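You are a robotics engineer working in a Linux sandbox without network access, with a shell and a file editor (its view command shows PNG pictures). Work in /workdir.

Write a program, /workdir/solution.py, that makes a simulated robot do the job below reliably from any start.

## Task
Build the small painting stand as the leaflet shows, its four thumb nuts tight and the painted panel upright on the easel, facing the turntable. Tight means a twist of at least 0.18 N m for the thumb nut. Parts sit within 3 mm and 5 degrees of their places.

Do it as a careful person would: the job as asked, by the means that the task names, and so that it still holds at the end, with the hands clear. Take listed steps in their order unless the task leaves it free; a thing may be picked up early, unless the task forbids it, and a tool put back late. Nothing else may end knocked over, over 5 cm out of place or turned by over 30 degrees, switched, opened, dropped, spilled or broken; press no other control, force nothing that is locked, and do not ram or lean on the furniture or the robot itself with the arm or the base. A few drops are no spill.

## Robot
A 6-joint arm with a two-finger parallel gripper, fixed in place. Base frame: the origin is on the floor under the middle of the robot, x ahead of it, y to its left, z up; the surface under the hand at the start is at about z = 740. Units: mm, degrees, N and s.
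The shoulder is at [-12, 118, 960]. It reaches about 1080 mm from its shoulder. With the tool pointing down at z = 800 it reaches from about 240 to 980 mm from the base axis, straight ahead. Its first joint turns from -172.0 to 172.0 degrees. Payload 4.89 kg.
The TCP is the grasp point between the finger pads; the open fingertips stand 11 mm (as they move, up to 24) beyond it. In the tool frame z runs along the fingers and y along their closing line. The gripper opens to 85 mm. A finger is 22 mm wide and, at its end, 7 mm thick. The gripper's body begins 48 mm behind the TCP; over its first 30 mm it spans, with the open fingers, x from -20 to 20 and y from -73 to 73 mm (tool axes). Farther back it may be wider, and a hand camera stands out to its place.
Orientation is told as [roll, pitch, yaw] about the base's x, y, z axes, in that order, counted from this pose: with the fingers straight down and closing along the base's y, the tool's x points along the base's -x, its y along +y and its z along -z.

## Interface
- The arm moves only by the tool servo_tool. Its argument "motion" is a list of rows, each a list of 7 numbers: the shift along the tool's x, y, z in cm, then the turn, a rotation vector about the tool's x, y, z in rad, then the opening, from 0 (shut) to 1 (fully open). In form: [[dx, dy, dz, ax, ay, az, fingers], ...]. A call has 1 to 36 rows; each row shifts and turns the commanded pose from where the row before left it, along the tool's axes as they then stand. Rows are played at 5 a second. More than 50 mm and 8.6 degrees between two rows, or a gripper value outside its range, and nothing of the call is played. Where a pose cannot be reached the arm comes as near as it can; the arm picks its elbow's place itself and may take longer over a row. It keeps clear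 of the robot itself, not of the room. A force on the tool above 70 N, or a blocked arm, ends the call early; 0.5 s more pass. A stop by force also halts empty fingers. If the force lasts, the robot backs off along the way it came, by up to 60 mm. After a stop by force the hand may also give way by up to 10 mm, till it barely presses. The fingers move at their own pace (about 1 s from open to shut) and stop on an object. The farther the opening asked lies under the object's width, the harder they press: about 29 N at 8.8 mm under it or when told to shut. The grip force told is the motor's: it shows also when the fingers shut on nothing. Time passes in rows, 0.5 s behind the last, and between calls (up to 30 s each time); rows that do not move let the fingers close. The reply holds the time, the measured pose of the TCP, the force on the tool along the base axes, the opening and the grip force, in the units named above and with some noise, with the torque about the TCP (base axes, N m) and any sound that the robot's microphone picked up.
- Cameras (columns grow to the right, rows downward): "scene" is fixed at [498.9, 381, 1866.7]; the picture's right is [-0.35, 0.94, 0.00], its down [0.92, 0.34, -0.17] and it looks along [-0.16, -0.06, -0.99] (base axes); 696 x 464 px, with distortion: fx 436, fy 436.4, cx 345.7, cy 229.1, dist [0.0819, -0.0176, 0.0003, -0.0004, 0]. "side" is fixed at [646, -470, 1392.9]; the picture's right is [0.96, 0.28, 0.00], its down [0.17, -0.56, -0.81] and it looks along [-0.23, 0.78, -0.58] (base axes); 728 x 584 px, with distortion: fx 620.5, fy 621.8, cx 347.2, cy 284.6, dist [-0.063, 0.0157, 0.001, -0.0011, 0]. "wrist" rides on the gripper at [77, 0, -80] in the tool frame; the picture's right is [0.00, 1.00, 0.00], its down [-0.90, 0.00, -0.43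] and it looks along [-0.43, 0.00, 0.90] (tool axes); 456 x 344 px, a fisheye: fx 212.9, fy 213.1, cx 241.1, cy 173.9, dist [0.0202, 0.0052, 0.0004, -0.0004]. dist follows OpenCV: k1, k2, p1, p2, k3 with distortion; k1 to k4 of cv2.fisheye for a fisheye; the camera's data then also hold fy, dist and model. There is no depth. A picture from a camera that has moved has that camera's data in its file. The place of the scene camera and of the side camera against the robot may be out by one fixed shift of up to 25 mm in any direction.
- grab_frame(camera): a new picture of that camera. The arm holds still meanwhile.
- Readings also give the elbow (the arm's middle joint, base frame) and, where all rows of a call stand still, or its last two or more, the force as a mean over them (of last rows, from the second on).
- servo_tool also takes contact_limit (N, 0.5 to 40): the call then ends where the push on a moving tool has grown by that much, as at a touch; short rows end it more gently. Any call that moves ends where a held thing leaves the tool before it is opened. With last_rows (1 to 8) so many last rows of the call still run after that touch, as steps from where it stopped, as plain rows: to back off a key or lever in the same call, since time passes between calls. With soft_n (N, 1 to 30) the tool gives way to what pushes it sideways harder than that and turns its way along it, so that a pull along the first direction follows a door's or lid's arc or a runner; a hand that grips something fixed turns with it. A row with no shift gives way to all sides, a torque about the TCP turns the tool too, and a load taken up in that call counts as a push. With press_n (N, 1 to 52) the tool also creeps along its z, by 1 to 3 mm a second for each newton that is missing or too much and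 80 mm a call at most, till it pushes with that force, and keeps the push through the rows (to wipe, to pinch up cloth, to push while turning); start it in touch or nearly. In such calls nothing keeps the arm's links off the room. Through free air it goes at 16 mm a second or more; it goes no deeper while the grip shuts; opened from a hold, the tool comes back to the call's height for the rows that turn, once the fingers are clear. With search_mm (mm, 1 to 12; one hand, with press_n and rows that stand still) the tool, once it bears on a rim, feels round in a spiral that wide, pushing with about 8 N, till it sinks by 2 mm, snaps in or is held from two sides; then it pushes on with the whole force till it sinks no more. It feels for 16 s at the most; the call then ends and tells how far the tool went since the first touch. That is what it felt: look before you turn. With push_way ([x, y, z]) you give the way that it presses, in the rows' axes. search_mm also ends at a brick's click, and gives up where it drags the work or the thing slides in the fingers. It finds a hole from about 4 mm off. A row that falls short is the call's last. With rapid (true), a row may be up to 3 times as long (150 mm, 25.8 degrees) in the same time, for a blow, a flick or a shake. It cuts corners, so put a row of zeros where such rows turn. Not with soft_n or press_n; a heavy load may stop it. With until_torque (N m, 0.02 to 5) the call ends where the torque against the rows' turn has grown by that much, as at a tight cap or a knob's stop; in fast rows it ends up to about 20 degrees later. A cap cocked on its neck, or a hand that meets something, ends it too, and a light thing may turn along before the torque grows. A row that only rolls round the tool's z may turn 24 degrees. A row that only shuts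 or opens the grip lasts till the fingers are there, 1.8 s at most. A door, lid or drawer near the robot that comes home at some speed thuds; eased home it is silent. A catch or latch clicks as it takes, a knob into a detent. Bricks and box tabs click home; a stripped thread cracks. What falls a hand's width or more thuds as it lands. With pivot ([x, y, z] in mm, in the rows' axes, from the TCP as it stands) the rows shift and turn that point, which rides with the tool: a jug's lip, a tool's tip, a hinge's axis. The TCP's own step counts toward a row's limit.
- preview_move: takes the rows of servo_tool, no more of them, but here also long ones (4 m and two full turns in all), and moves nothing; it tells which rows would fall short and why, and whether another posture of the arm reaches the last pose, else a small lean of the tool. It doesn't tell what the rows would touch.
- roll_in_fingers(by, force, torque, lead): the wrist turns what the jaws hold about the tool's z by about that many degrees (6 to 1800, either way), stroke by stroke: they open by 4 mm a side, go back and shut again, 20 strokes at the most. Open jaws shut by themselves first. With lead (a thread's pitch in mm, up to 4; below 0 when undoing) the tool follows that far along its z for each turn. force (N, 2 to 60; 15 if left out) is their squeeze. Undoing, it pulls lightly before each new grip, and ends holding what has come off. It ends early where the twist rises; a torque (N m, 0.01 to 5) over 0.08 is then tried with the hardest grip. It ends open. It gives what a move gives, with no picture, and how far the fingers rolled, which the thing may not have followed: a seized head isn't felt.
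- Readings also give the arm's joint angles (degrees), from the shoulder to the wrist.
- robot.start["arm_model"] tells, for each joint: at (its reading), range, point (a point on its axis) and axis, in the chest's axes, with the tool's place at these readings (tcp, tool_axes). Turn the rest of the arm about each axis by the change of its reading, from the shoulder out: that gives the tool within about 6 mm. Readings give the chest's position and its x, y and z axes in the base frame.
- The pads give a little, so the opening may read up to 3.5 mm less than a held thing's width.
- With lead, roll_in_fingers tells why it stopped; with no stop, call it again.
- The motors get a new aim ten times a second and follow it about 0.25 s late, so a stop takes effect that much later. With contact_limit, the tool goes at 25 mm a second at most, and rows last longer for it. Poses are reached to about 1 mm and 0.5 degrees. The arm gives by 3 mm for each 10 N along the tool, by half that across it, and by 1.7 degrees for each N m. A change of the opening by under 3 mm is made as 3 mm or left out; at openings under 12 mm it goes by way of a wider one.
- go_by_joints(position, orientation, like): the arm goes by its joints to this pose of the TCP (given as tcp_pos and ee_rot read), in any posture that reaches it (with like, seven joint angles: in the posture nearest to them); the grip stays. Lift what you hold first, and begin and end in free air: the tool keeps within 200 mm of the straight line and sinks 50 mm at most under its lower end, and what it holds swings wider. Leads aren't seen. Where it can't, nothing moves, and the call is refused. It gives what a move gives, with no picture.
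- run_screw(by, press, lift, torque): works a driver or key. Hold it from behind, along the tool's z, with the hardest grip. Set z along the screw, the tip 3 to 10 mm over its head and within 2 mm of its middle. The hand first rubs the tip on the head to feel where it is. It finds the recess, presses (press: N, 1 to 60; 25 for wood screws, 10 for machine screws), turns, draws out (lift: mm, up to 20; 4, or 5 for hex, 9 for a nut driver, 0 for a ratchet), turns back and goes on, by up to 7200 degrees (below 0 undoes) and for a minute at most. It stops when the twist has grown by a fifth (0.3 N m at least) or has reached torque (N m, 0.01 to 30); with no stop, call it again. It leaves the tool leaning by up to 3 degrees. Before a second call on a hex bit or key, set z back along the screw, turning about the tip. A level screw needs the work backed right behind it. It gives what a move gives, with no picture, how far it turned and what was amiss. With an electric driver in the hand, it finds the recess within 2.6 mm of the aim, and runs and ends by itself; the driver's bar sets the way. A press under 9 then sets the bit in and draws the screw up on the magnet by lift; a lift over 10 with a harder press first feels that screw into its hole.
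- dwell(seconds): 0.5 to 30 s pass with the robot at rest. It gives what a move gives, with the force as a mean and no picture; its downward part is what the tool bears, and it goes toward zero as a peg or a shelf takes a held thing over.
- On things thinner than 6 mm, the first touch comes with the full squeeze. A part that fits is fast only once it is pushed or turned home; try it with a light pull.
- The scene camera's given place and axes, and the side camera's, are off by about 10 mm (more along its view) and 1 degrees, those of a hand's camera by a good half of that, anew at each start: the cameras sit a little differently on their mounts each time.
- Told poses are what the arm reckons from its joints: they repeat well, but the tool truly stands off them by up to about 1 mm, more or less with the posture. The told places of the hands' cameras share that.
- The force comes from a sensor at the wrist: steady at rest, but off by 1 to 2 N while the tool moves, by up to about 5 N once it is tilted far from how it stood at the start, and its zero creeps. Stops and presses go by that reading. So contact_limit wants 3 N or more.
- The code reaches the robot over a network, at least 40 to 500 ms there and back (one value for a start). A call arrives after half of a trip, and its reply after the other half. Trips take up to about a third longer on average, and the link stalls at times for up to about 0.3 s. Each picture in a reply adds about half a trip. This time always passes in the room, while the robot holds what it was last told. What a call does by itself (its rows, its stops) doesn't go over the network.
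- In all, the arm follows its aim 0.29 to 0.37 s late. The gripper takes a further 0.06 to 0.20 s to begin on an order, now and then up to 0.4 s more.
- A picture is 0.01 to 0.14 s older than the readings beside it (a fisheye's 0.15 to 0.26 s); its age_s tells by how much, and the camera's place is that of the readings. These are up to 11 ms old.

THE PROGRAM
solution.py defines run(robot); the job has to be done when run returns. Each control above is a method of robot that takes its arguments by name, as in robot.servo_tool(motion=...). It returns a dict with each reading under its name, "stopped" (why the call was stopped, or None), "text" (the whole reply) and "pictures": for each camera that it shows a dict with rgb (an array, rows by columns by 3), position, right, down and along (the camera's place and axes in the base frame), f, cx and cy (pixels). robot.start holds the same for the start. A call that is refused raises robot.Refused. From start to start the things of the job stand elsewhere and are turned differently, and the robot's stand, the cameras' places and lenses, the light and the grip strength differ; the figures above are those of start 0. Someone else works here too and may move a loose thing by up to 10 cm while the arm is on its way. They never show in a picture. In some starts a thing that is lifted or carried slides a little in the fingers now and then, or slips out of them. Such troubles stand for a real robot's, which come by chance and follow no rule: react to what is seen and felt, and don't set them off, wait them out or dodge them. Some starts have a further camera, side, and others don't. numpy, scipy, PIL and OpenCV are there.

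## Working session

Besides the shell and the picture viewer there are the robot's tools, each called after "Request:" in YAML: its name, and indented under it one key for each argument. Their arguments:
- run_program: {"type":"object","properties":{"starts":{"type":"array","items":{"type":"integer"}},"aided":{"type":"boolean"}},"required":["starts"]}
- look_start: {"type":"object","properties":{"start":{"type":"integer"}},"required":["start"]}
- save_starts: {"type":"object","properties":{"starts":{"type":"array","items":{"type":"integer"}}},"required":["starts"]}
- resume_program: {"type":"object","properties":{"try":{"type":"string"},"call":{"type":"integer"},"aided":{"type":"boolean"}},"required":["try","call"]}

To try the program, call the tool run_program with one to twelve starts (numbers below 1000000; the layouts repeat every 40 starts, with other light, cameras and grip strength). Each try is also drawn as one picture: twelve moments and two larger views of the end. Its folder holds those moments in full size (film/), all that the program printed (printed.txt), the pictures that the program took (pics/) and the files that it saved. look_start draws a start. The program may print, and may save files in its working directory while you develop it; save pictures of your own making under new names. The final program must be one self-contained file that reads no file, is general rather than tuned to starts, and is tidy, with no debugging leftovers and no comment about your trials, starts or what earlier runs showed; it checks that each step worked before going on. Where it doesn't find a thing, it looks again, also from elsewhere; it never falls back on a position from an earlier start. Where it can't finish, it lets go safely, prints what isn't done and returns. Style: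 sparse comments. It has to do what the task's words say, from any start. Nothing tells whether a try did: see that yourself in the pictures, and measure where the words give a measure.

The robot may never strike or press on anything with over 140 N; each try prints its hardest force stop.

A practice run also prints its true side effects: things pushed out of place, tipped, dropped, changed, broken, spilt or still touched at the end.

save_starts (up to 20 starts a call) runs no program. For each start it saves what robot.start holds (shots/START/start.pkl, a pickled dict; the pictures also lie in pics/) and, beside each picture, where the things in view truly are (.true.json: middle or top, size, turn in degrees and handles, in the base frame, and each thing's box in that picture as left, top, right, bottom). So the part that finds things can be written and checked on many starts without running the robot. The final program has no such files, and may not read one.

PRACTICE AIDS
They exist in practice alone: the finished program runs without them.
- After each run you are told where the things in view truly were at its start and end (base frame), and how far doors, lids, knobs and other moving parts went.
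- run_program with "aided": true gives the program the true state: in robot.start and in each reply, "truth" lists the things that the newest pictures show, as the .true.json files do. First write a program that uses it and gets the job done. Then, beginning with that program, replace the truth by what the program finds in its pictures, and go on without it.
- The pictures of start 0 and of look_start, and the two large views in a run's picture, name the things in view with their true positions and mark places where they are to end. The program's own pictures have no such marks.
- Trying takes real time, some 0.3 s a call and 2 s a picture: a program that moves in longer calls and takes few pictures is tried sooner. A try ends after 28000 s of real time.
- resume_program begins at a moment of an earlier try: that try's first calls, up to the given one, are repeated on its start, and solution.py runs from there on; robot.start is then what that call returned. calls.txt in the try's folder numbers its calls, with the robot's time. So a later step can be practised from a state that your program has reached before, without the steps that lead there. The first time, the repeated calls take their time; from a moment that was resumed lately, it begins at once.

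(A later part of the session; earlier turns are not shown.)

```bash
cd /workdir && cat src/a_geom.py src/a_zdebug.py src/b_parts.py src/c_hand.py
```

```text
"""Builds the small painting stand: finds each part with the hand camera, fits it and checks it."""
import collections
import contextlib
import functools
import itertools

import cv2
import numpy as np
from scipy.spatial.transform import Rotation

cv2.setNumThreads(1)
X, Y, Z = np.eye(3)
SAME = np.eye(4)


# ---------------------------------------------------------------- geometry

def unit(v):
    return v / (np.linalg.norm(v, axis=-1, keepdims=True) + 1e-12)


def turn(axis, degrees):
    return cv2.Rodrigues(np.asarray(axis, float) * np.radians(degrees))[0]


def pose(p=(0, 0, 0), R=None):
    T = SAME.copy()
    T[:3, 3] = p
    if R is not None:
        T[:3, :3] = R
    return T


def level(x, y, z, yaw=0.0):
    return pose((x, y, z), turn(Z, yaw))


def inv(T):
    return pose(-T[:3, :3].T @ T[:3, 3], T[:3, :3].T)


def apply(T, P):
    return np.asarray(P, float) @ T[..., :3, :3].swapaxes(-1, -2) + (T[:, None, :3, 3] if T.ndim > 2 else T[:3, 3])


def shifted(T, d):
    return pose(T[:3, 3] + d, T[:3, :3])


def from_twist(v):
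    return pose(v[:3], turn(v[3:6], 1))


def to_twist(T):
    return np.r_[T[:3, 3], Rotation.from_matrix(T[:3, :3]).as_rotvec(degrees=True)]


def rigid(T):
    """The pose without the rounding errors that would grow from update to update."""
    return from_twist(to_twist(T))


def between(A, B, s):
    return A @ from_twist(to_twist(inv(A) @ B) * s)


def angle(a, b):
    return np.degrees(np.arccos(np.clip(unit(a) @ unit(b), -1, 1)))


def wrap(degrees):
    return (degrees + 180) % 360 - 180


def heading(v):
    return np.degrees(np.arctan2(v[1], v[0]))


def aligning(a, b):
    """The smallest rotation that takes direction a to direction b."""
    axis = np.cross(a, b)
    if np.linalg.norm(axis) < 1e-6:
        axis = np.cross(a, X if abs(a[0]) < 0.9 else Y)
    return turn(unit(axis), angle(a, b))


def levelled(T):
    return pose(T[:3, 3], aligning(T[:3, 2], Z) @ T[:3, :3])


def rectangle(x, y, hx, hy):
    return [(x - hx, y - hy), (x + hx, y - hy), (x + hx, y + hy), (x - hx, y + hy)]


def arc(x, y, r, start=0, end=360):
    count = int(abs(end - start) / 360 * max(16, 2 * r)) + 1
    a = np.radians(np.linspace(start, end, count, endpoint=abs(end - start) < 360))
    return list(zip(x + r * np.cos(a), y + r * np.sin(a)))


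def rounded(hx, hy, r):
    return (arc(hx - r, hy - r, r, 0, 90) + arc(r - hx, hy - r, r, 90, 180)
            + arc(r - hx, r - hy, r, 180, 270) + arc(hx - r, r - hy, r, 270, 360))


def ray_span(origins, rays, low, high):
    """Where rays enter and leave a box, as fractions of their length."""
    safe = np.where(np.abs(rays) < 1e-9, 1e-9, rays)
    a, b = (low - origins) / safe, (high - origins) / safe
    enter, leave = np.moveaxis(np.minimum(a, b), -1, 0), np.moveaxis(np.maximum(a, b), -1, 0)
    return functools.reduce(np.maximum, enter, 0), functools.reduce(np.minimum, leave, 1)


# ---------------------------------------------------------------- solids

class Section:
    """Signed distance to a flat outline with holes."""

    def __init__(self, loops):
        outline = np.array(loops[0], float)
        self.cell = max(0.25, np.ptp(outline, axis=0).max() / 600)
        self.low, self.high = outline.min(0) - 12, outline.max(0) + 12
        mask = np.zeros(((self.high - self.low) / self.cell).astype(int)[::-1] + 2, np.uint8)
        cv2.fillPoly(mask, [np.round((np.array(l) - self.low) / self.cell).astype(np.int32) for l in loops], 1)
        self.grid = self.cell * (cv2.distanceTransform(1 - mask, cv2.DIST_L2, 5)
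                                 - cv2.distanceTransform(mask, cv2.DIST_L2, 5) + mask)

    def distance(self, q):
        near = np.clip(q, self.low, self.high)
        i = np.round((near - self.low) / self.cell).astype(int)
        return self.grid[i[..., 1], i[..., 0]] + np.linalg.norm(q - near, axis=-1)


class Solid:
    """Edges carry a point, a tangent and the normals of the two faces that meet there."""
    round = False
    face_edges = False

    def finish(self, P, T, A, B):
        self.P, self.T, self.A, self.B = (np.vstack(v) for v in (P, T, A, B))
        self.low, self.high = self.P.min(0) - 0.2, self.P.max(0) + 0.2
        self.middle = (self.low + self.high) / 2
        self.radius = np.linalg.norm(self.P - self.middle, axis=1).max()

    def edges(self, eye, outline=False):
        """Edge points facing the eye, their tangents and the way out of the solid."""
        a, b = (((eye - self.P) * N).sum(1) > 0 for N in (self.A, self.B))
        keep = a & self.main if self.face_edges and not outline else a != b
        return self.P[keep], self.T[keep], np.where(a[:, None], self.B, self.A)[keep]

    def far_edge(self, P):
        """The edge across the side face from a flat plate's top edge; the two are easily mistaken."""
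        return P - 2 * (P @ self.axes[2] - self.mid)[:, None] * self.axes[2] if self.face_edges else P

    def hides(self, P, eye):
        rays = eye - P
        start, end = ray_span(P, rays, self.low, self.high)
        hit = end > start
        if not hit.any():
            return hit
        s = start[hit, None] + (end - start)[hit, None] * np.arange(0.02, 1, 0.04)
        hit[hit] = (self.distance(P[hit, None] + s[..., None] * rays[hit, None]) < -0.4).any(1)
        return hit


class Plate(Solid):
    """An outline with holes, drawn out from w0 to w1; axes names where its u, v and w point."""

    def __init__(self, loops, w0, w1, axes=(X, Y, Z), face_edges=False, step=2.5):
        self.section, self.axes = Section(loops), np.array(axes)
        self.mid, self.half, self.face_edges = (w0 + w1) / 2, (w1 - w0) / 2, face_edges
        P, T, A, B, main = [], [], [], [], []

        def add(points, t, a, b, on_face):
            for store, v in zip((P, T, A, B), (points, t, a, b)):
                store.append(np.broadcast_to(v, points.shape) @ self.axes)
            main.extend([on_face] * len(points))

        for k, loop in enumerate(loops):
            loop = np.array(loop, float)
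            if (cv2.contourArea(loop.astype(np.float32), True) > 0) != (k == 0):
                loop = loop[::-1]
            loop = np.c_[loop, np.zeros(len(loop))]
            sides = np.roll(loop, -1, 0) - loop
            normals = np.cross(unit(sides), Z)
            for i, (p, side) in enumerate(zip(loop, sides)):
                count = max(1, round(np.linalg.norm(side) / step))
                line = p + side * (np.arange(count)[:, None] + 0.5) / count
                add(line + w1 * Z, unit(side), Z, normals[i], True)
                add(line + w0 * Z, unit(side), -Z, normals[i], True)
                if np.cross(normals[i - 1], normals[i])[2] > 0.5:
                    across = np.linspace(w0, w1, max(7, int((w1 - w0) / step)))[1:-1, None]
                    add(p + across * Z, Z, normals[i - 1], normals[i], False)
        self.main = np.array(main)
        self.finish(P, T, A, B)

    def distance(self, P):
        q = P @ self.axes.T
        a, b = self.section.distance(q[..., :2]), np.abs(q[..., 2] - self.mid) - self.half
        return np.minimum(np.maximum(a, b), 0) + np.hypot(np.maximum(a, 0), np.maximum(b, 0))


class Turned(Solid):
    """A profile of (radius, height) points, counter-clockwise, turned about z."""
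    round = True

    def __init__(self, profile):
        self.section = Section([[(r or -9, z) for r, z in profile]])
        self.profile = np.array(profile, float)
        sides = unit(np.roll(self.profile, -1, 0) - self.profile)
        self.normals = np.c_[sides[:, 1], -sides[:, 0]]
        P, T, A, B = [], [], [], []
        for (r, z), n, m in zip(self.profile, np.roll(self.normals, 1, 0), self.normals):
            if r > 0 and n[0] * m[1] - n[1] * m[0] > 0.1:
                out = np.array([(x, y, 0) for x, y in arc(0, 0, 3 * r)]) / (3 * r)
                out = out[::1 if r < 14 else 2]
                P.append(r * out + z * Z)
                T.append(np.cross(Z, out))
                A.append(n[0] * out + n[1] * Z)
                B.append(m[0] * out + m[1] * Z)
        self.finish(P, T, A, B)

    def edges(self, eye, outline=False):
        found = [super().edges(eye)]
        reach, way = np.hypot(*eye[:2]) + 1e-9, np.arctan2(eye[1], eye[0])
        for p, q, n in zip(self.profile, np.roll(self.profile, -1, 0), self.normals):
            cos = (p[0] * n[0] - (eye[2] - p[1]) * n[1]) / (reach * n[0]) if n[0] > 0.3 else 1
            if abs(cos) < 1:
                count = max(1, int(np.linalg.norm(q - p) / 2))
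                line = p + (q - p) * (np.arange(count)[:, None] + 0.5) / count
                for a in way + np.arccos(cos) * np.array([1, -1]):
                    frame = np.array([(np.cos(a), np.sin(a), 0), Z])
                    found.append([line @ frame] + [np.tile(v @ frame, (count, 1)) for v in (unit(q - p), n)])
        return [np.vstack(v) for v in zip(*found)]

    def distance(self, P):
        return self.section.distance(np.stack([np.hypot(P[..., 0], P[..., 1]), P[..., 2]], -1))


def block(hx, hy, z0, z1, x=0, y=0):
    return Plate([rectangle(x, y, hx, hy)], z0, z1, face_edges=True, step=5)
import time  #D
np.set_printoptions(suppress=True, precision=1, linewidth=200)  #D
CLOCK = [0.0, 0]  #D
def P6(T): return np.r_[T[:3, 3], Rotation.from_matrix(T[:3, :3]).as_euler('xyz', degrees=True)].round(1)  #D
def show(v):  #D
    if hasattr(v, 'matches'): return f'<{P6(v.pose)} d{v.change.round(1)} e{v.edge:.2f} c{v.colour:.2f} s{v.score:.2f} n{v.count}>'  #D
    if isinstance(v, np.ndarray) and v.shape == (4, 4): return str(P6(v))  #D
    return f'{v:.2f}' if isinstance(v, float) else ' '.join(str(v).split())  #D
def note(*a):  #D
    with open('log.txt', 'a') as f: f.write(f'{CLOCK[1]:3d} {CLOCK[0]:5.0f} ' + ' '.join(' '.join(show(v).split()) for v in a) + '\n')  #D
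def said(r): return ' '.join(l for l in r['text'].split('\n') if not l.startswith(('time','tcp_','ee_','wrist_','gripper_','finger_','joint','elbow','chest','mean f')))[:330]  #D
import pickle  #D
CK = [0]  #D
def save(b, what):  #D
    m = b.arm.mount; note('STEP', CK[0], what, 'cpu', time.process_time())  #D
    pickle.dump(dict(things=[(t.kind, t.pose, [k for k, s in enumerate(STEPS) if s is t.seat]) for t in b.room.things], table=b.room.table, spots=b.room.spots, top=b.room.top, mount=(m.offsets, m.fix, m.doubt, m.gain), aim=b.arm.aim, opening=b.arm.opening, call=CLOCK[1]), open(f'ck{CK[0]}.pkl', 'wb')); CK[0] += 1  #D
class Spy:  #D
    def __init__(s, r): s.r = r; s.start = r.start; s.Refused = r.Refused  #D
    def __getattr__(s, n):  #D
        def f(**k):  #D
            o = getattr(s.r, n)(**k); CLOCK[1] += 1; CLOCK[0] = o.get('time', CLOCK[0])  #D
            if 'sound' in o.get('text', '') or 'heard' in o.get('text', ''): note('SOUND', said(o))  #D
            return o  #D
        return f  #D


# ---------------------------------------------------------------- the kit
# The stand's frame lies on top of the base plate, with its front towards -y.

CORNERS = [(sx * 70, sy * 90) for sx in (1, -1) for sy in (1, -1)]
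DECK_TOP, RING_TOP = 34, 40
THREAD, STUD = 6, 13  # how far the thread and the stud stand above a nut's seat
NUT_SEATS = [(x, y, RING_TOP if x > 0 else DECK_TOP) for x, y in CORNERS]
CHEEK_Y, EASEL_LEAN = 62.0, 12.0

RIB_OUTLINE = [(-72, 0), (-60, 0), (-60, -3.5), (-58.5, -5), (-31.5, -5), (-30, -3.5), (-30, 0), (30, 0),
               (30, -3.5), (31.5, -5), (58.5, -5), (60, -3.5), (60, 0), (72, 0), (72, 26), (-72, 26)]
CHEEK_OUTLINE = [(-40, 0), (-17, 0), (-17, -11), (-16, -12), (22, -12), (23, -11), (23, 0), (40, 0), (40, 48),
                 (34, 48), (32.2, 46), (32.2, 38), (25.6, 38), (25.6, 46), (23.8, 48), (21, 48), (21, 120),
                 (15.6, 120), (13.8, 118), (13.8, 110), (7.2, 110), (7.2, 118), (5.4, 120), (0, 120), (-24.2, 10),
                 (-29.5, 10), (-30.7, 24), (-33.9, 27), (-40, 24)]
BAR_OUTLINE = [(-62, 0), (-53.5, 0), (-51.3, 4), (-51.3, 10), (-44.7, 10), (-44.7, 4), (-42.5, 0), (42.5, 0),
               (44.7, 4), (44.7, 10), (51.3, 10), (51.3, 4), (53.5, 0), (62, 0), (62, 22), (-62, 22)]
RING_OUTLINE = ([(-16, -102), (15, -102), (15, -66), (18, -63), (22, -62)] + arc(46, -40, 32, -132, 132)
                + [(20, -18), (15, -14), (15, 13), (19, 16)] + arc(40, 40, 26, -128, 128)
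                + [(19, 63), (15, 67), (15, 102), (-16, 102)])

SHAPES = {
    'base': Plate([rounded(85, 105, 6)] + [rectangle(x, y / 2, 3.3, 15.5) for x, y in CORNERS],
                  -8, 0, face_edges=True),
    'deck': Plate([rounded(85, 105, 6), arc(0, -58, 6.4)] + [arc(x, y, 4.6) for x, y in CORNERS]
                  + [rectangle(s * 26, 2, 14, 18) for s in (1, -1)]
                  + [rectangle(s * 48, 65, 3.3, 20.5) for s in (1, -1)], -8, 0, face_edges=True),
    'ring': Plate([RING_OUTLINE, arc(0, 90, 4.6), arc(0, -90, 4.6), arc(46, -40, 21.5), arc(40, 40, 15.4)],
                  -6, 0, face_edges=True),
    'rib': Plate([RIB_OUTLINE], -3, 3, (Y, Z, X)),
    'cheek': Plate([CHEEK_OUTLINE], -3, 3, (Y, Z, X)),
    'bar': Plate([BAR_OUTLINE], -3, 3, (X, Z, -Y)),
    'panel': Plate([rectangle(0, 89, 63.5, 89)], -2, 2, (X, Z, -Y)),
    'nut': Turned([(4, 0), (9, 0), (9, 4), (12.9, 4), (12.9, 16), (4, 16)]),
    'cup': Turned([(0, 0), (18, 0), (21, 4), (21, 26), (24.9, 26), (24.9, 52), (0, 52)]),
    'dish': Turned([(0, 0), (13, 0), (15, 2), (15, 6), (25.5, 6), (25.5, 19), (0, 19)]),
    'turntable': Turned([(0, 0), (4.8, 0), (6, 1.2), (6, 8), (27, 8), (27, 20), (0, 20)]),
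    'stud': Turned([(0, -DECK_TOP), (4, -DECK_TOP), (4, STUD), (0, STUD)]),
    'rack': Plate([rectangle(0, 0, 78, 152)] + [rectangle(0, y, 62.5, 3.3) for y in (42, 82)], -18, 0,
                  face_edges=True, step=4),
    'board': Plate([rectangle(0, 0, 43, 162)], -12, 0, face_edges=True, step=4),
    'deck rest': Plate([[(-75, -82), (75, -82), (75, -70), (-65, -70), (-65, 68), (75, 68), (75, 82), (-75, 82)]],
                       -22, -9, step=20),
    'ring rest': Plate([[(-36, -82), (48, -82), (48, -64), (-25, -64), (-25, 68), (48, 68), (48, 82), (-36, 82)]],
                       -20, -11, step=20),
    'leaflet': Plate([rectangle(0, 151.5, 220, 151.5)], -1, 1, (X, Z, -Y), step=8),
    'wall': Plate([rectangle(0, 50, 900, 50)], 0, 900, step=200),
}


# ---------------------------------------------------------------- the robot's own body

DOWN = np.diag([-1.0, 1.0, -1.0])
CAMERA = pose((77, 0, -80), turn(Z, 90) @ turn(X, -25.5))
FULL_OPEN, WRIST = 85.0, 58.0
MAST = (24, 31, 42, 75, 90, 105, 130), (-45, -18, -15, -13, -7, -2, 6)  # how far the upper arm may lean back


def tip_reach(opening):
    return np.interp(opening, (0, 10, 25, 40, 54, 70, 85), (24.1, 24.3, 23.9, 22.6, 20.4, 16.4, 10.9))


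def finger_boxes(opening):
    """The fingers and the palm as (low, high) boxes in the tool frame."""
    w, tip, spread = opening / 2, tip_reach(opening), opening / FULL_OPEN
    joint, knuckle = w + 23 + 8 * spread, 62 + 7 * spread
    side = [(8.5, w, w + 7.5, tip - 3, tip), (11, w, w + 7.5, tip - 8, tip - 3),
            (11, w, w + 13.5, tip - 40, tip - 8), (17, w, joint, tip - 54, tip - 38)]
    for s in (0.25, 0.5, 0.75, 1):
        outer, z = joint + s * (knuckle - joint), tip - 46 - s * (42 + 14 * spread)
        side.append((19, max(0, w * (1 - s) - 8), outer, z - 10, z + 9))
    boxes = [((-x, y0, z0), (x, y1, z1)) for x, y0, y1, z0, z1 in side]
    boxes += [((-x, -y1, z0), (x, -y0, z1)) for x, y0, y1, z0, z1 in side]
    return np.array(boxes + [((-20, -50, -95), (20, 50, -48))], float)


def box_skin(low, high, step=6):
    axes = [np.linspace(a, b, int((b - a) / step) + 2) for a, b in zip(low, high)]
    P = np.stack(np.meshgrid(*axes), -1).reshape(-1, 3)
    return P[(np.isclose(P, low) | np.isclose(P, high)).any(1)]


HAND_BODY = np.vstack([box_skin((62, -21, -122), (104, 21, -73)), box_skin((35, -9, -135), (75, 9, -106)),
                       box_skin((-60, -25, -135), (-33, 25, -79)),
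                       [(x, y, z) for x, y in arc(0, 0, 39) for z in range(-85, -200, -10)]])
HAND_SKINS = {}


def hand_skin(opening):
    key = round(opening)
    if key not in HAND_SKINS:
        HAND_SKINS[key] = np.vstack([box_skin(*box) for box in finger_boxes(key)] + [HAND_BODY])
    return HAND_SKINS[key]


def tool_pose(tcp, yaw, lean=0.0):
    """The hand pointing down, its camera behind it as seen along yaw; lean swings the fingers forward."""
    return pose(tcp, turn(Z, yaw) @ turn(Y, -lean) @ DOWN)


class Linkage:
    """Joint angles and wrist places for a tool pose, in the posture that the arm starts in."""

    def __init__(self, start):
        model = start['arm_model']
        p = np.array(model['point'], float)
        side = np.array(model['axis'][1], float)
        self.foot = p[0] + start['chest position']
        self.upper, self.fore = (np.linalg.norm(d - (d @ side) * side) for d in (p[3] - p[1], p[4] - p[3]))
        self.offset, self.wrist_offset = (p[5] - p[0]) @ side, (p[5] - p[4]) @ side
        self.wrist = abs((p[6] - p[5]) @ model['axis'][5])
        self.hand = (np.array(model['tcp']) - p[5]) @ model['axis'][6]
        self.limits = np.array(model['range'], float)[[0, 1, 3, 4, 5, 6]]

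    def solve(self, T, margin=4):
        """Returns (joint angles, points along the wrist and forearm), or None where out of reach."""
        along = T[:3, 2]
        w3 = T[:3, 3] - self.hand * along - self.foot
        radius = np.hypot(*w3[:2])
        if radius < self.offset + 60:
            return None
        q1 = heading(w3) - np.degrees(np.arcsin(self.offset / radius))
        out, side = turn(Z, q1).T[:2]
        q5 = angle(side, along)
        axis = unit(np.cross(along, side))
        w2 = w3 - self.wrist * axis
        r, h = w2 @ out, w2[2]
        cos = (r * r + h * h - self.upper ** 2 - self.fore ** 2) / (2 * self.upper * self.fore)
        if not -1 < cos < np.cos(np.radians(14)) or not 22 < q5 < 158:
            return None
        q3 = np.arccos(cos)
        q2 = np.arctan2(r, h) - np.arctan2(self.fore * np.sin(q3), self.upper + self.fore * np.cos(q3))
        q4 = q2 + q3 + np.arctan2(axis[2], axis @ out)
        q6 = np.arctan2(np.cross(axis, -T[:3, 0]) @ along, axis @ -T[:3, 0])
        q = np.r_[q1, np.degrees([q2, q3, q4]), q5, np.degrees(q6)]
        if (q < self.limits[:, 0] + margin).any() or (q > self.limits[:, 1] - margin).any():
            return None
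        if q[2] > 156 or q[1] < np.interp(q1, *MAST):
            return None
        w1 = w2 - self.wrist_offset * side
        elbow = self.upper * (np.sin(q2) * out + np.cos(q2) * Z)
        links = [w3, w3 - 30 * along, w2, w2 - 30 * axis, (w1 + w2) / 2, w1, w1 - 30 * side]
        return q, self.foot + np.array(links + [w1 + (elbow - w1) * s for s in (0.2, 0.4, 0.6)])
```

```bash
cd /workdir && cat src/d_vision.py src/e_scan.py src/f_room.py
```

```text
# ---------------------------------------------------------------- pictures

WOOD = np.array([215.0, 195.0, 155.0])
COLOURS = {'base': 'steel', 'deck': 'pale', 'ring': 'pale', 'rib': 'metal', 'cheek': 'metal', 'bar': 'blue',
           'panel': 'paint', 'nut': 'dark', 'turntable': 'dark', 'cup': 'red', 'dish': 'yellow', 'rack': 'brown',
           'board': 'brown', 'leaflet': 'pale'}
FAINT = ('cheek', 'panel')  # their colours hardly stand out from what is behind them


def ramp(value, low, high):
    return np.clip((value - low) / (high - low), 0, 1)


def tints(rgb):
    """The well-lit pixels, and how their colours depart from the table top's usual one."""
    pixels = rgb[::2, ::2].reshape(-1, 3) + 1.0
    pixels = pixels[(pixels[:, 1] > 90) & (pixels[:, 0] < 254)]
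    return pixels, np.diff(np.log(pixels / WOOD), axis=1)


def colour_maps(rgb, gain):
    """How well each pixel fits each of the kit's colours, from 0 to 1."""
    r, g, b = np.moveaxis(cv2.GaussianBlur(rgb.astype(np.float32), (0, 0), 0.6) * gain + 4, -1, 0)
    burnt = ramp(rgb.min(-1).astype(np.float32), 235, 250)
    top, cool = np.maximum(np.maximum(r, g), b), b / r
    grey = ramp(cool, 0.82, 0.96) * ramp(cool, 1.75, 1.5)
    maps = {'blue': ramp(b / np.maximum(r, g), 1.35, 1.8) * ramp(b, 45, 70),
            'red': ramp(r / g, 1.45, 1.9) * ramp(b / g, 0.6, 0.8),
            'yellow': ramp(g / b, 1.45, 1.9) * ramp(g / r, 0.7, 0.8) * ramp(g, 90, 130),
            'dark': ramp(top, 205, 150) * np.maximum(grey, ramp(top, 135, 95) * ramp(cool, 0.7, 0.88) * (cool < 1)),
            'steel': ramp(cool, 0.95, 1.1) * ramp(cool, 1.8, 1.55) * ramp(g, 205, 170) * ramp(g, 45, 65),
            'pale': np.maximum(grey * ramp(g, 145, 180), burnt),
            'metal': np.maximum(grey * ramp(g, 70, 100), burnt),
            'brown': ramp(g / r, 0.88, 0.84) * ramp(g / r, 0.55, 0.62) * ramp(b / g, 0.95, 0.88)}
    maps['paint'] = np.maximum.reduce([maps['blue'], maps['yellow'], maps['pale']])
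    maps['wood'] = ramp(cool, 0.92, 0.84) * ramp(g / r, 0.83, 0.87) * ramp(g / b, 1.6, 1.45) * ramp(g, 80, 110)
    return {name: m.astype(np.float32) for name, m in maps.items()}


def sample(image, uv):
    uv = uv.astype(np.float32)
    return cv2.remap(image, uv[..., 0], uv[..., 1], cv2.INTER_LINEAR, borderMode=cv2.BORDER_REPLICATE)


class Mount:
    """The hand camera's errors: its told place against the arm's readings, its seat on the hand, its colours."""

    def __init__(self, rgb):
        self.offsets, self.fix, self.doubt, self.gain = [], np.eye(4), 9.0, np.ones(3)
        bins = np.linspace(-0.2, 0.2, 41)
        counts = cv2.GaussianBlur(np.histogram2d(*tints(rgb)[1].T, bins)[0], (0, 0), 2, borderType=cv2.BORDER_CONSTANT)
        self.cast = bins[list(np.unravel_index(counts.argmax(), counts.shape))] + 0.005

    def balance(self, rgb):
        """Per-channel gain that brings the table top to its usual colour; the last one if little of it shows."""
        pixels, tint = tints(rgb)
        wood = (np.abs(tint - self.cast) < 0.05).all(1)
        if wood.sum() > 600:
            self.gain = WOOD / np.median(pixels[wood], axis=0)
        return self.gain


def camera_pose(picture):
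    u, _, v = np.linalg.svd(np.array([picture[k] for k in ('right', 'down', 'along')], float).T)
    return pose(picture['position'], u @ v)


class View:
    """One picture of the hand's fisheye camera."""

    def __init__(self, picture, mount, opening):
        self.mount, self.fingers, self.rgb = mount, finger_boxes(opening), picture['rgb']
        self.told = shifted(camera_pose(picture), -np.median(mount.offsets, axis=0))
        self.tool = self.told @ inv(CAMERA)
        self.focal, self.centre = np.array([picture['f'], picture['fy']]), np.array([picture['cx'], picture['cy']])
        self.bend = np.r_[np.array(picture['dist'], float)[::-1], 1]
        self.maps = colour_maps(self.rgb, mount.balance(self.rgb))
        self.light = cv2.GaussianBlur((self.rgb.astype(np.float32) / 255) ** 2.2, (0, 0), 0.5)

    @property
    def camera(self):
        return self.told @ self.mount.fix

    def project(self, P, camera=None):
        camera = self.camera if camera is None else camera
        x, y, z = np.tensordot(camera[:3, :3].T, P - camera[:3, 3], (1, -1))
        r = np.sqrt(x * x + y * y) + 1e-9
        t = np.arctan2(r, z)
        scale = t * np.polyval(self.bend, t * t) / r
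        return np.stack([x * scale * self.focal[0] + self.centre[0], y * scale * self.focal[1] + self.centre[1]], -1)

    def ray(self, uv):
        m = (uv - self.centre) / self.focal
        r = t = np.linalg.norm(m, axis=-1, keepdims=True) + 1e-9
        for _ in range(6):
            t = r / np.polyval(self.bend, t * t)
        return np.concatenate([m / r * np.sin(t), np.cos(t)], -1) @ self.camera[:3, :3].T

    def shows(self, P, others=()):
        """Which points lie in the picture and aren't behind the fingers or the other (shape, pose) things."""
        uv, eye = self.project(P), self.camera[:3, 3]
        height, width = self.rgb.shape[:2]
        seen = ((uv > 3).all(1) & (uv[:, 0] < width - 4) & (uv[:, 1] < height - 4)
                & (np.linalg.norm(uv - self.centre, axis=1) < 1.08 * self.focal[0]))
        if not seen.any():
            return seen
        local, lens = apply(inv(self.tool), P), apply(inv(self.tool), eye)
        behind = seen & (local[:, 0] - lens[0] < (20 - lens[0]) / (35 - lens[2]) * (local[:, 2] - lens[2]))
        if behind.any():
            low, high = self.fingers[:, 0] - self.mount.doubt, self.fingers[:, 1] + self.mount.doubt
            start, end = ray_span(local[behind, None], lens - local[behind, None], low, high)
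            seen[behind] = ~(end > start).any(1)
        middle = P.mean(0)
        ray, spread = middle - eye, np.linalg.norm(P - middle, axis=1).max()
        for shape, T in others:
            offset = T[:3, :3] @ shape.middle + T[:3, 3] - eye
            offset -= ray * min(1, max(0, offset @ ray / (ray @ ray)))
            if offset @ offset < (spread + shape.radius) ** 2 and seen.any():
                seen[seen] = ~shape.hides(apply(inv(T), P[seen]), apply(inv(T), eye))
        return seen

    def clear(self):
        """Where the picture shows the room and not the hand, at a quarter of its size."""
        height, width = self.rgb.shape[:2]
        uv = np.dstack(np.meshgrid(np.arange(0, width + 3, 4.0), np.arange(0, height + 3, 4.0)))
        P = self.camera[:3, 3] + 400 * self.ray(uv)
        return self.shows(P.reshape(-1, 3)).reshape(uv.shape[:2]).astype(np.float32)

    def match(self, kind, T, reach, others=()):
        """Looks across each visible edge of the model for the edge in the picture, up to reach pixels away."""
        shape, rough = SHAPES[kind], reach > 3
        P, along, out = shape.edges(apply(inv(T), self.camera[:3, 3]))
        seen = self.shows(apply(T, P), [(shape, T), *others])
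        P, along, out = P[seen], along[seen], out[seen]
        if not len(P):
            return Matches(self, P, *np.zeros((2, 0, 2)), *np.zeros((3, 0)))
        uv, ahead, aside, below = self.project(apply(T, [P, P + 0.1 * along, P + 0.1 * out, shape.far_edge(P)]))
        t = unit(ahead - uv)
        n = t[:, ::-1] * (-1, 1)
        n *= np.where(((aside - uv) * n).sum(1) < 0, -1, 1)[:, None]
        s = np.arange(-reach - 3, reach + 3.1, 0.5)
        line = uv[:, None] + s[:, None] * n[:, None]
        own = sample(self.maps[COLOURS[kind]], line)
        s = s[5:-5]
        step = (own[:, :-10] + own[:, 2:-8] + own[:, 3:-7] - own[:, 7:-3] - own[:, 8:-2] - own[:, 10:]) / 3
        if rough:
            strength = contrast = np.maximum(step, 0)
            rank = strength
        else:
            light = sum(sample(self.light, line + k * t[:, None]) for k in (-0.8, 0, 0.8))
            strength = np.linalg.norm(light[:, 6:-4] - light[:, 4:-6], axis=2)
            contrast = 2.5 * strength / (np.linalg.norm(light[:, 5:-5], axis=2) + 0.15)
            rank = np.sqrt(contrast) * (0.4 + np.clip(step, -0.3, 1))
            side_face = ((below - uv) * n).sum(1, keepdims=True)
            rank[(side_face > 1) & (s > np.maximum(0.55 * side_face, 1))] = 0
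        peak = np.zeros_like(rank, bool)
        peak[:, 1:-1] = (strength[:, 1:-1] >= strength[:, 2:]) & (strength[:, 1:-1] > strength[:, :-2])
        k = np.argmax(peak * rank * np.exp(-0.5 * (s / (1.2 * reach)) ** 2), axis=1).clip(1, len(s) - 2)
        i = np.arange(len(k))
        a, b, c = strength[i, k - 1], strength[i, k], strength[i, k + 1]
        off = s[k] + 0.5 * np.clip(0.5 * (a - c) / np.minimum(a - 2 * b + c, -1e-6), -1, 1)
        weight = (peak & (rank > 0))[i, k] * ramp(contrast[i, k], 0.12, 0.5)
        return Matches(self, P, uv + off[:, None] * n, n, weight, off, step[:, len(s) // 2])


class Matches:
    def __init__(self, view, P, uv, normal, weight, off, step):
        self.view, self.P, self.uv, self.normal = view, P, uv, normal
        self.weight, self.off, self.step = weight, off, step

    def errors(self, T, camera=None):
        return ((self.view.project(apply(T, self.P), camera) - self.uv) * self.normal).sum(-1)


def nudged(x):
    return x + 1e-3 * np.eye(len(x) + 1, len(x), -1)


def descend(errors, weight, x, sigma, scale):
    """A robust Gauss-Newton step from the errors at nudged(x); x is held towards zero with the spread sigma."""
    hold = 1 / np.maximum(np.asarray(sigma, float), 1e-3) ** 2
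    J, step = (errors[1:] - errors[0]).T / 1e-3, np.zeros(len(x))
    for _ in range(4):
        w = weight / (1 + ((errors[0] + J @ step) / scale) ** 2) / max(0.6, 1.5 * scale) ** 2
        step = -np.linalg.solve(J.T @ (J * w[:, None]) + np.diag(hold), J.T @ (w * errors[0]) + hold * x)
    return x + step


def agreement(matches):
    """The share of the model's edges that the pictures bear out, by sharp edges and by colour."""
    count = sum(len(m.P) for m in matches)
    if count < 8:
        return 0.0, 0.0
    return (sum((np.sqrt(m.weight) * ramp(np.abs(m.off), 1.3, 0.6)).sum() for m in matches) / count,
            sum(m.step.sum() for m in matches) / count)


class Fit:
    """Moves a model until its edges lie on those in the views; sigma is its freedom in the frame about."""

    def __init__(self, kind, T, views, sigma, reaches=(3, 2, 1.5), others=(), about=None):
        about = pose(apply(T, SHAPES[kind].middle)) if about is None else about
        rest, x = inv(about) @ T, np.zeros(6)

        def placed(v):
            return about @ from_twist(v) @ rest

        for reach in reaches if views else ():
            matches = [view.match(kind, placed(x), reach, others) for view in views]
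            poses = np.array([placed(v) for v in nudged(x)])
            x = descend(np.hstack([m.errors(poses) for m in matches]), np.hstack([m.weight for m in matches]), x,
                        sigma, reach / 4)
        self.kind, self.pose, self.change = kind, placed(x), x
        self.matches = [view.match(kind, self.pose, 1.5, others) for view in views]
        self.count = sum(len(m.P) for m in self.matches)
        self.edge, self.colour = agreement(self.matches)
        self.score = (self.edge + self.colour) / 2


def nearest(views, p, count):
    shown = [view for view in views if view.shows(p + 20 * np.r_[np.eye(3), -np.eye(3)]).any()]
    return sorted(shown, key=lambda view: np.linalg.norm(view.camera[:3, 3] - p))[:count]


def calibrate(mount, bodies, views):
    """Finds the camera's true place on the hand from level (kind, pose) bodies; returns their poses."""
    free = np.array([30, 30, 30, 0, 0, 10.0])

    def unpack(v):
        return from_twist(v[:6]), [T @ from_twist(v[6 * k + 6:6 * k + 12]) for k, (_, T) in enumerate(bodies)]

    def errors(v):
        fix, poses = unpack(v)
        return np.concatenate([m.errors(poses[k], m.view.told @ fix) for k, m in matches])

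    x, sigma = np.zeros(6 + 6 * len(bodies)), np.r_[[8] * 3, [0.8] * 3, np.tile(free, len(bodies))]
    matches = []
    for k, (kind, T) in enumerate(bodies):
        for view in nearest(views, T[:3, 3], 11 if kind == 'base' else 8):
            fit = Fit(kind, T, [view], (15, 15, 15, 1.5, 1.5, 5), (12, 8, 5, 3, 2))
            if fit.edge > 0.6:
                matches.append((k, fit.matches[0]))
    for scale, reach in ((5, 0), (2, 0), (0.7, 0), (0.5, 2.5), (0.4, 1.5)):
        if reach:
            mount.fix, poses = unpack(x)
            mount.doubt = 2.0
            matches = [(k, m.view.match(bodies[k][0], poses[k], reach)) for k, m in matches]
        x = descend(np.array([errors(v) for v in nudged(x)]), np.hstack([m.weight for _, m in matches]), x, sigma,
                    scale)
    mount.fix, poses = unpack(x)
    return poses, agreement([m for _, m in matches])[0]


# ---------------------------------------------------------------- searching the table

UPRIGHT, INVERTED, ON_SIDE = np.eye(3), turn(X, 180), turn(X, 90)
RESTS = {'rib': [UPRIGHT, turn(Y, 90), turn(Y, -90), INVERTED], 'cheek': [turn(Y, 90), turn(Y, -90)],
         'bar': [UPRIGHT, ON_SIDE, INVERTED], 'panel': [ON_SIDE, ON_SIDE.T], 'ring': [UPRIGHT, INVERTED],
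         'leaflet': [turn(X, -30)]}
RESTS.update({kind: [UPRIGHT, ON_SIDE, INVERTED] for kind in ('nut', 'cup', 'dish', 'turntable')})


def resting(kind, R, x, y, floor):
    """The pose of a part turned by R, its middle over (x, y) and its lowest point on the floor."""
    shape = SHAPES[kind]
    middle = R @ shape.middle
    return pose((x - middle[0], y - middle[1], floor - (shape.P @ R[2]).min()), R)


class Chart:
    """The views' colours, laid out on level planes round a centre."""

    def __init__(self, views, centre, reach, cell=2.0):
        self.views, self.cell, self.layers = views, cell, {}
        steps = np.arange(-reach, reach + 1, cell)
        self.grid = np.dstack(np.meshgrid(centre[0] + steps, centre[1] + steps))

    def layer(self, colour, z):
        if (colour, z) not in self.layers:
            P = np.dstack([self.grid, np.full(self.grid.shape[:2], z)])
            total = count = 0
            for view in self.views:
                uv = view.project(P)
                seen = sample(view.clear, uv / 4)
                total, count = total + seen * sample(view.maps[colour], uv), count + seen
            self.layers[colour, z] = total / np.maximum(count, 0.5), np.minimum(2 * count, 1)
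        return self.layers[colour, z]

    def stencil(self, kind, T):
        """What the part covers as seen from above, and a band round that."""
        shape = SHAPES[kind]
        half = int((shape.radius + 14) / self.cell)
        steps = np.arange(-half, half + 1) * self.cell
        heights = apply(T, shape.P)[:, 2]
        P = np.stack(np.meshgrid(steps, steps, np.linspace(heights.min() + 1, heights.max() - 1, 7)), -1)
        inside = (shape.distance(apply(inv(T), P)).min(-1) < 0.5).astype(np.uint8)
        away = cv2.distanceTransform(1 - inside, cv2.DIST_L2, 3) * self.cell
        return inside.astype(np.float32), ((away > 4) & (away < 13)).astype(np.float32)

    def peaks(self, kind, R, floor, count, stencils=None, height=None):
        """The places and turns where the part's outline suits the colours best, as (score, pose)."""
        shape, T = SHAPES[kind], resting(kind, R, 0, 0, floor)
        value, seen = self.layer(COLOURS[kind], round(height or apply(T, shape.middle)[2]))
        stencils = stencils or self.stencil(kind, T)
        half = len(stencils[0]) // 2
        turns = 1 if shape.round and abs(R[2, 2]) > 0.9 else int(np.clip(shape.radius / 2, 8, 36)) * 2
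        best, best_yaw = np.zeros_like(value), np.zeros_like(value)
        for yaw in np.arange(turns) * 360 / turns:
            spin = cv2.getRotationMatrix2D((half, half), -yaw, 1)
            inside, band = (cv2.warpAffine(s, spin, s.shape) for s in stencils)
            kernel = inside / inside.sum() - band / band.sum()
            score = cv2.filter2D(value - 0.5 * seen, -1, kernel, borderType=cv2.BORDER_CONSTANT)
            best_yaw[score > best] = yaw
            best = np.maximum(best, score)
        found = []
        for _ in range(count):
            row, column = np.unravel_index(np.argmax(best), best.shape)
            if best[row, column] < 0.18:
                break
            found.append((best[row, column], level(*self.grid[row, column], 0, best_yaw[row, column]) @ T))
            cv2.circle(best, (int(column), int(row)), int(max(16, shape.radius / 3) / self.cell), 0, -1)
        return found


# ---------------------------------------------------------------- what stands on the table

class Trouble(Exception):
    """A step didn't go as planned."""


class Thing:
    def __init__(self, kind, T):
        self.kind, self.shape, self.pose = kind, SHAPES[kind], T
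        self.seat, self.tries, self.failed_grips = None, 0, []

    @property
    def middle(self):
        return apply(self.pose, self.shape.middle)


class Room:
    def __init__(self, table):
        self.table, self.top, self.things, self.spots = table, None, [], np.zeros((0, 3))

    def add(self, kind, T):
        self.things.append(Thing(kind, T))
        return self.things[-1]

    def all(self, *kinds):
        return [thing for thing in self.things if thing.kind in kinds]

    def solids(self, *without):
        things = [thing for thing in self.things if thing not in without]
        return ([(thing.shape, thing.pose) for thing in things]
                + [(SHAPES['stud'], thing.pose @ pose(p)) for thing in things if thing.kind == 'base'
                   for p in NUT_SEATS])

    def over_table(self, P, margin=0):
        axes, low, high = self.top
        return ((P[..., :2] @ axes > low + margin) & (P[..., :2] @ axes < high - margin)).all(-1)

    def floor(self, p, *without):
        """The height of what a small thing at p would stand on."""
        tops = [thing.pose[2, 3] for thing in self.all('base', 'deck', 'rack', 'board') if thing not in without
                and (np.abs(apply(inv(thing.pose), p)[:2]) < thing.shape.high[:2]).all()]
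        return max(tops, default=self.table)


class Obstacles:
    def __init__(self, solids, table=-np.inf):
        self.solids, self.table = [(shape, inv(T)) for shape, T in solids], table
        corners = [apply(T, list(itertools.product(*zip(shape.low, shape.high)))) for shape, T in solids]
        self.low = np.array([c.min(0) for c in corners]).reshape(-1, 3)
        self.high = np.array([c.max(0) for c in corners]).reshape(-1, 3)

    def gap(self, P, limit=25.0):
        """The least distance of the points from any obstacle, up to limit."""
        gap = min(limit, P[:, 2].min() - self.table)
        near = ((self.low < P.max(0) + limit) & (self.high > P.min(0) - limit)).all(1)
        for k in np.flatnonzero(near):
            shape, to_shape = self.solids[k]
            q, pad = apply(to_shape, P), max(gap, 0)
            q = q[((q > shape.low - pad) & (q < shape.high + pad)).all(1)]
            if len(q):
                gap = min(gap, shape.distance(q).min())
        return gap
```

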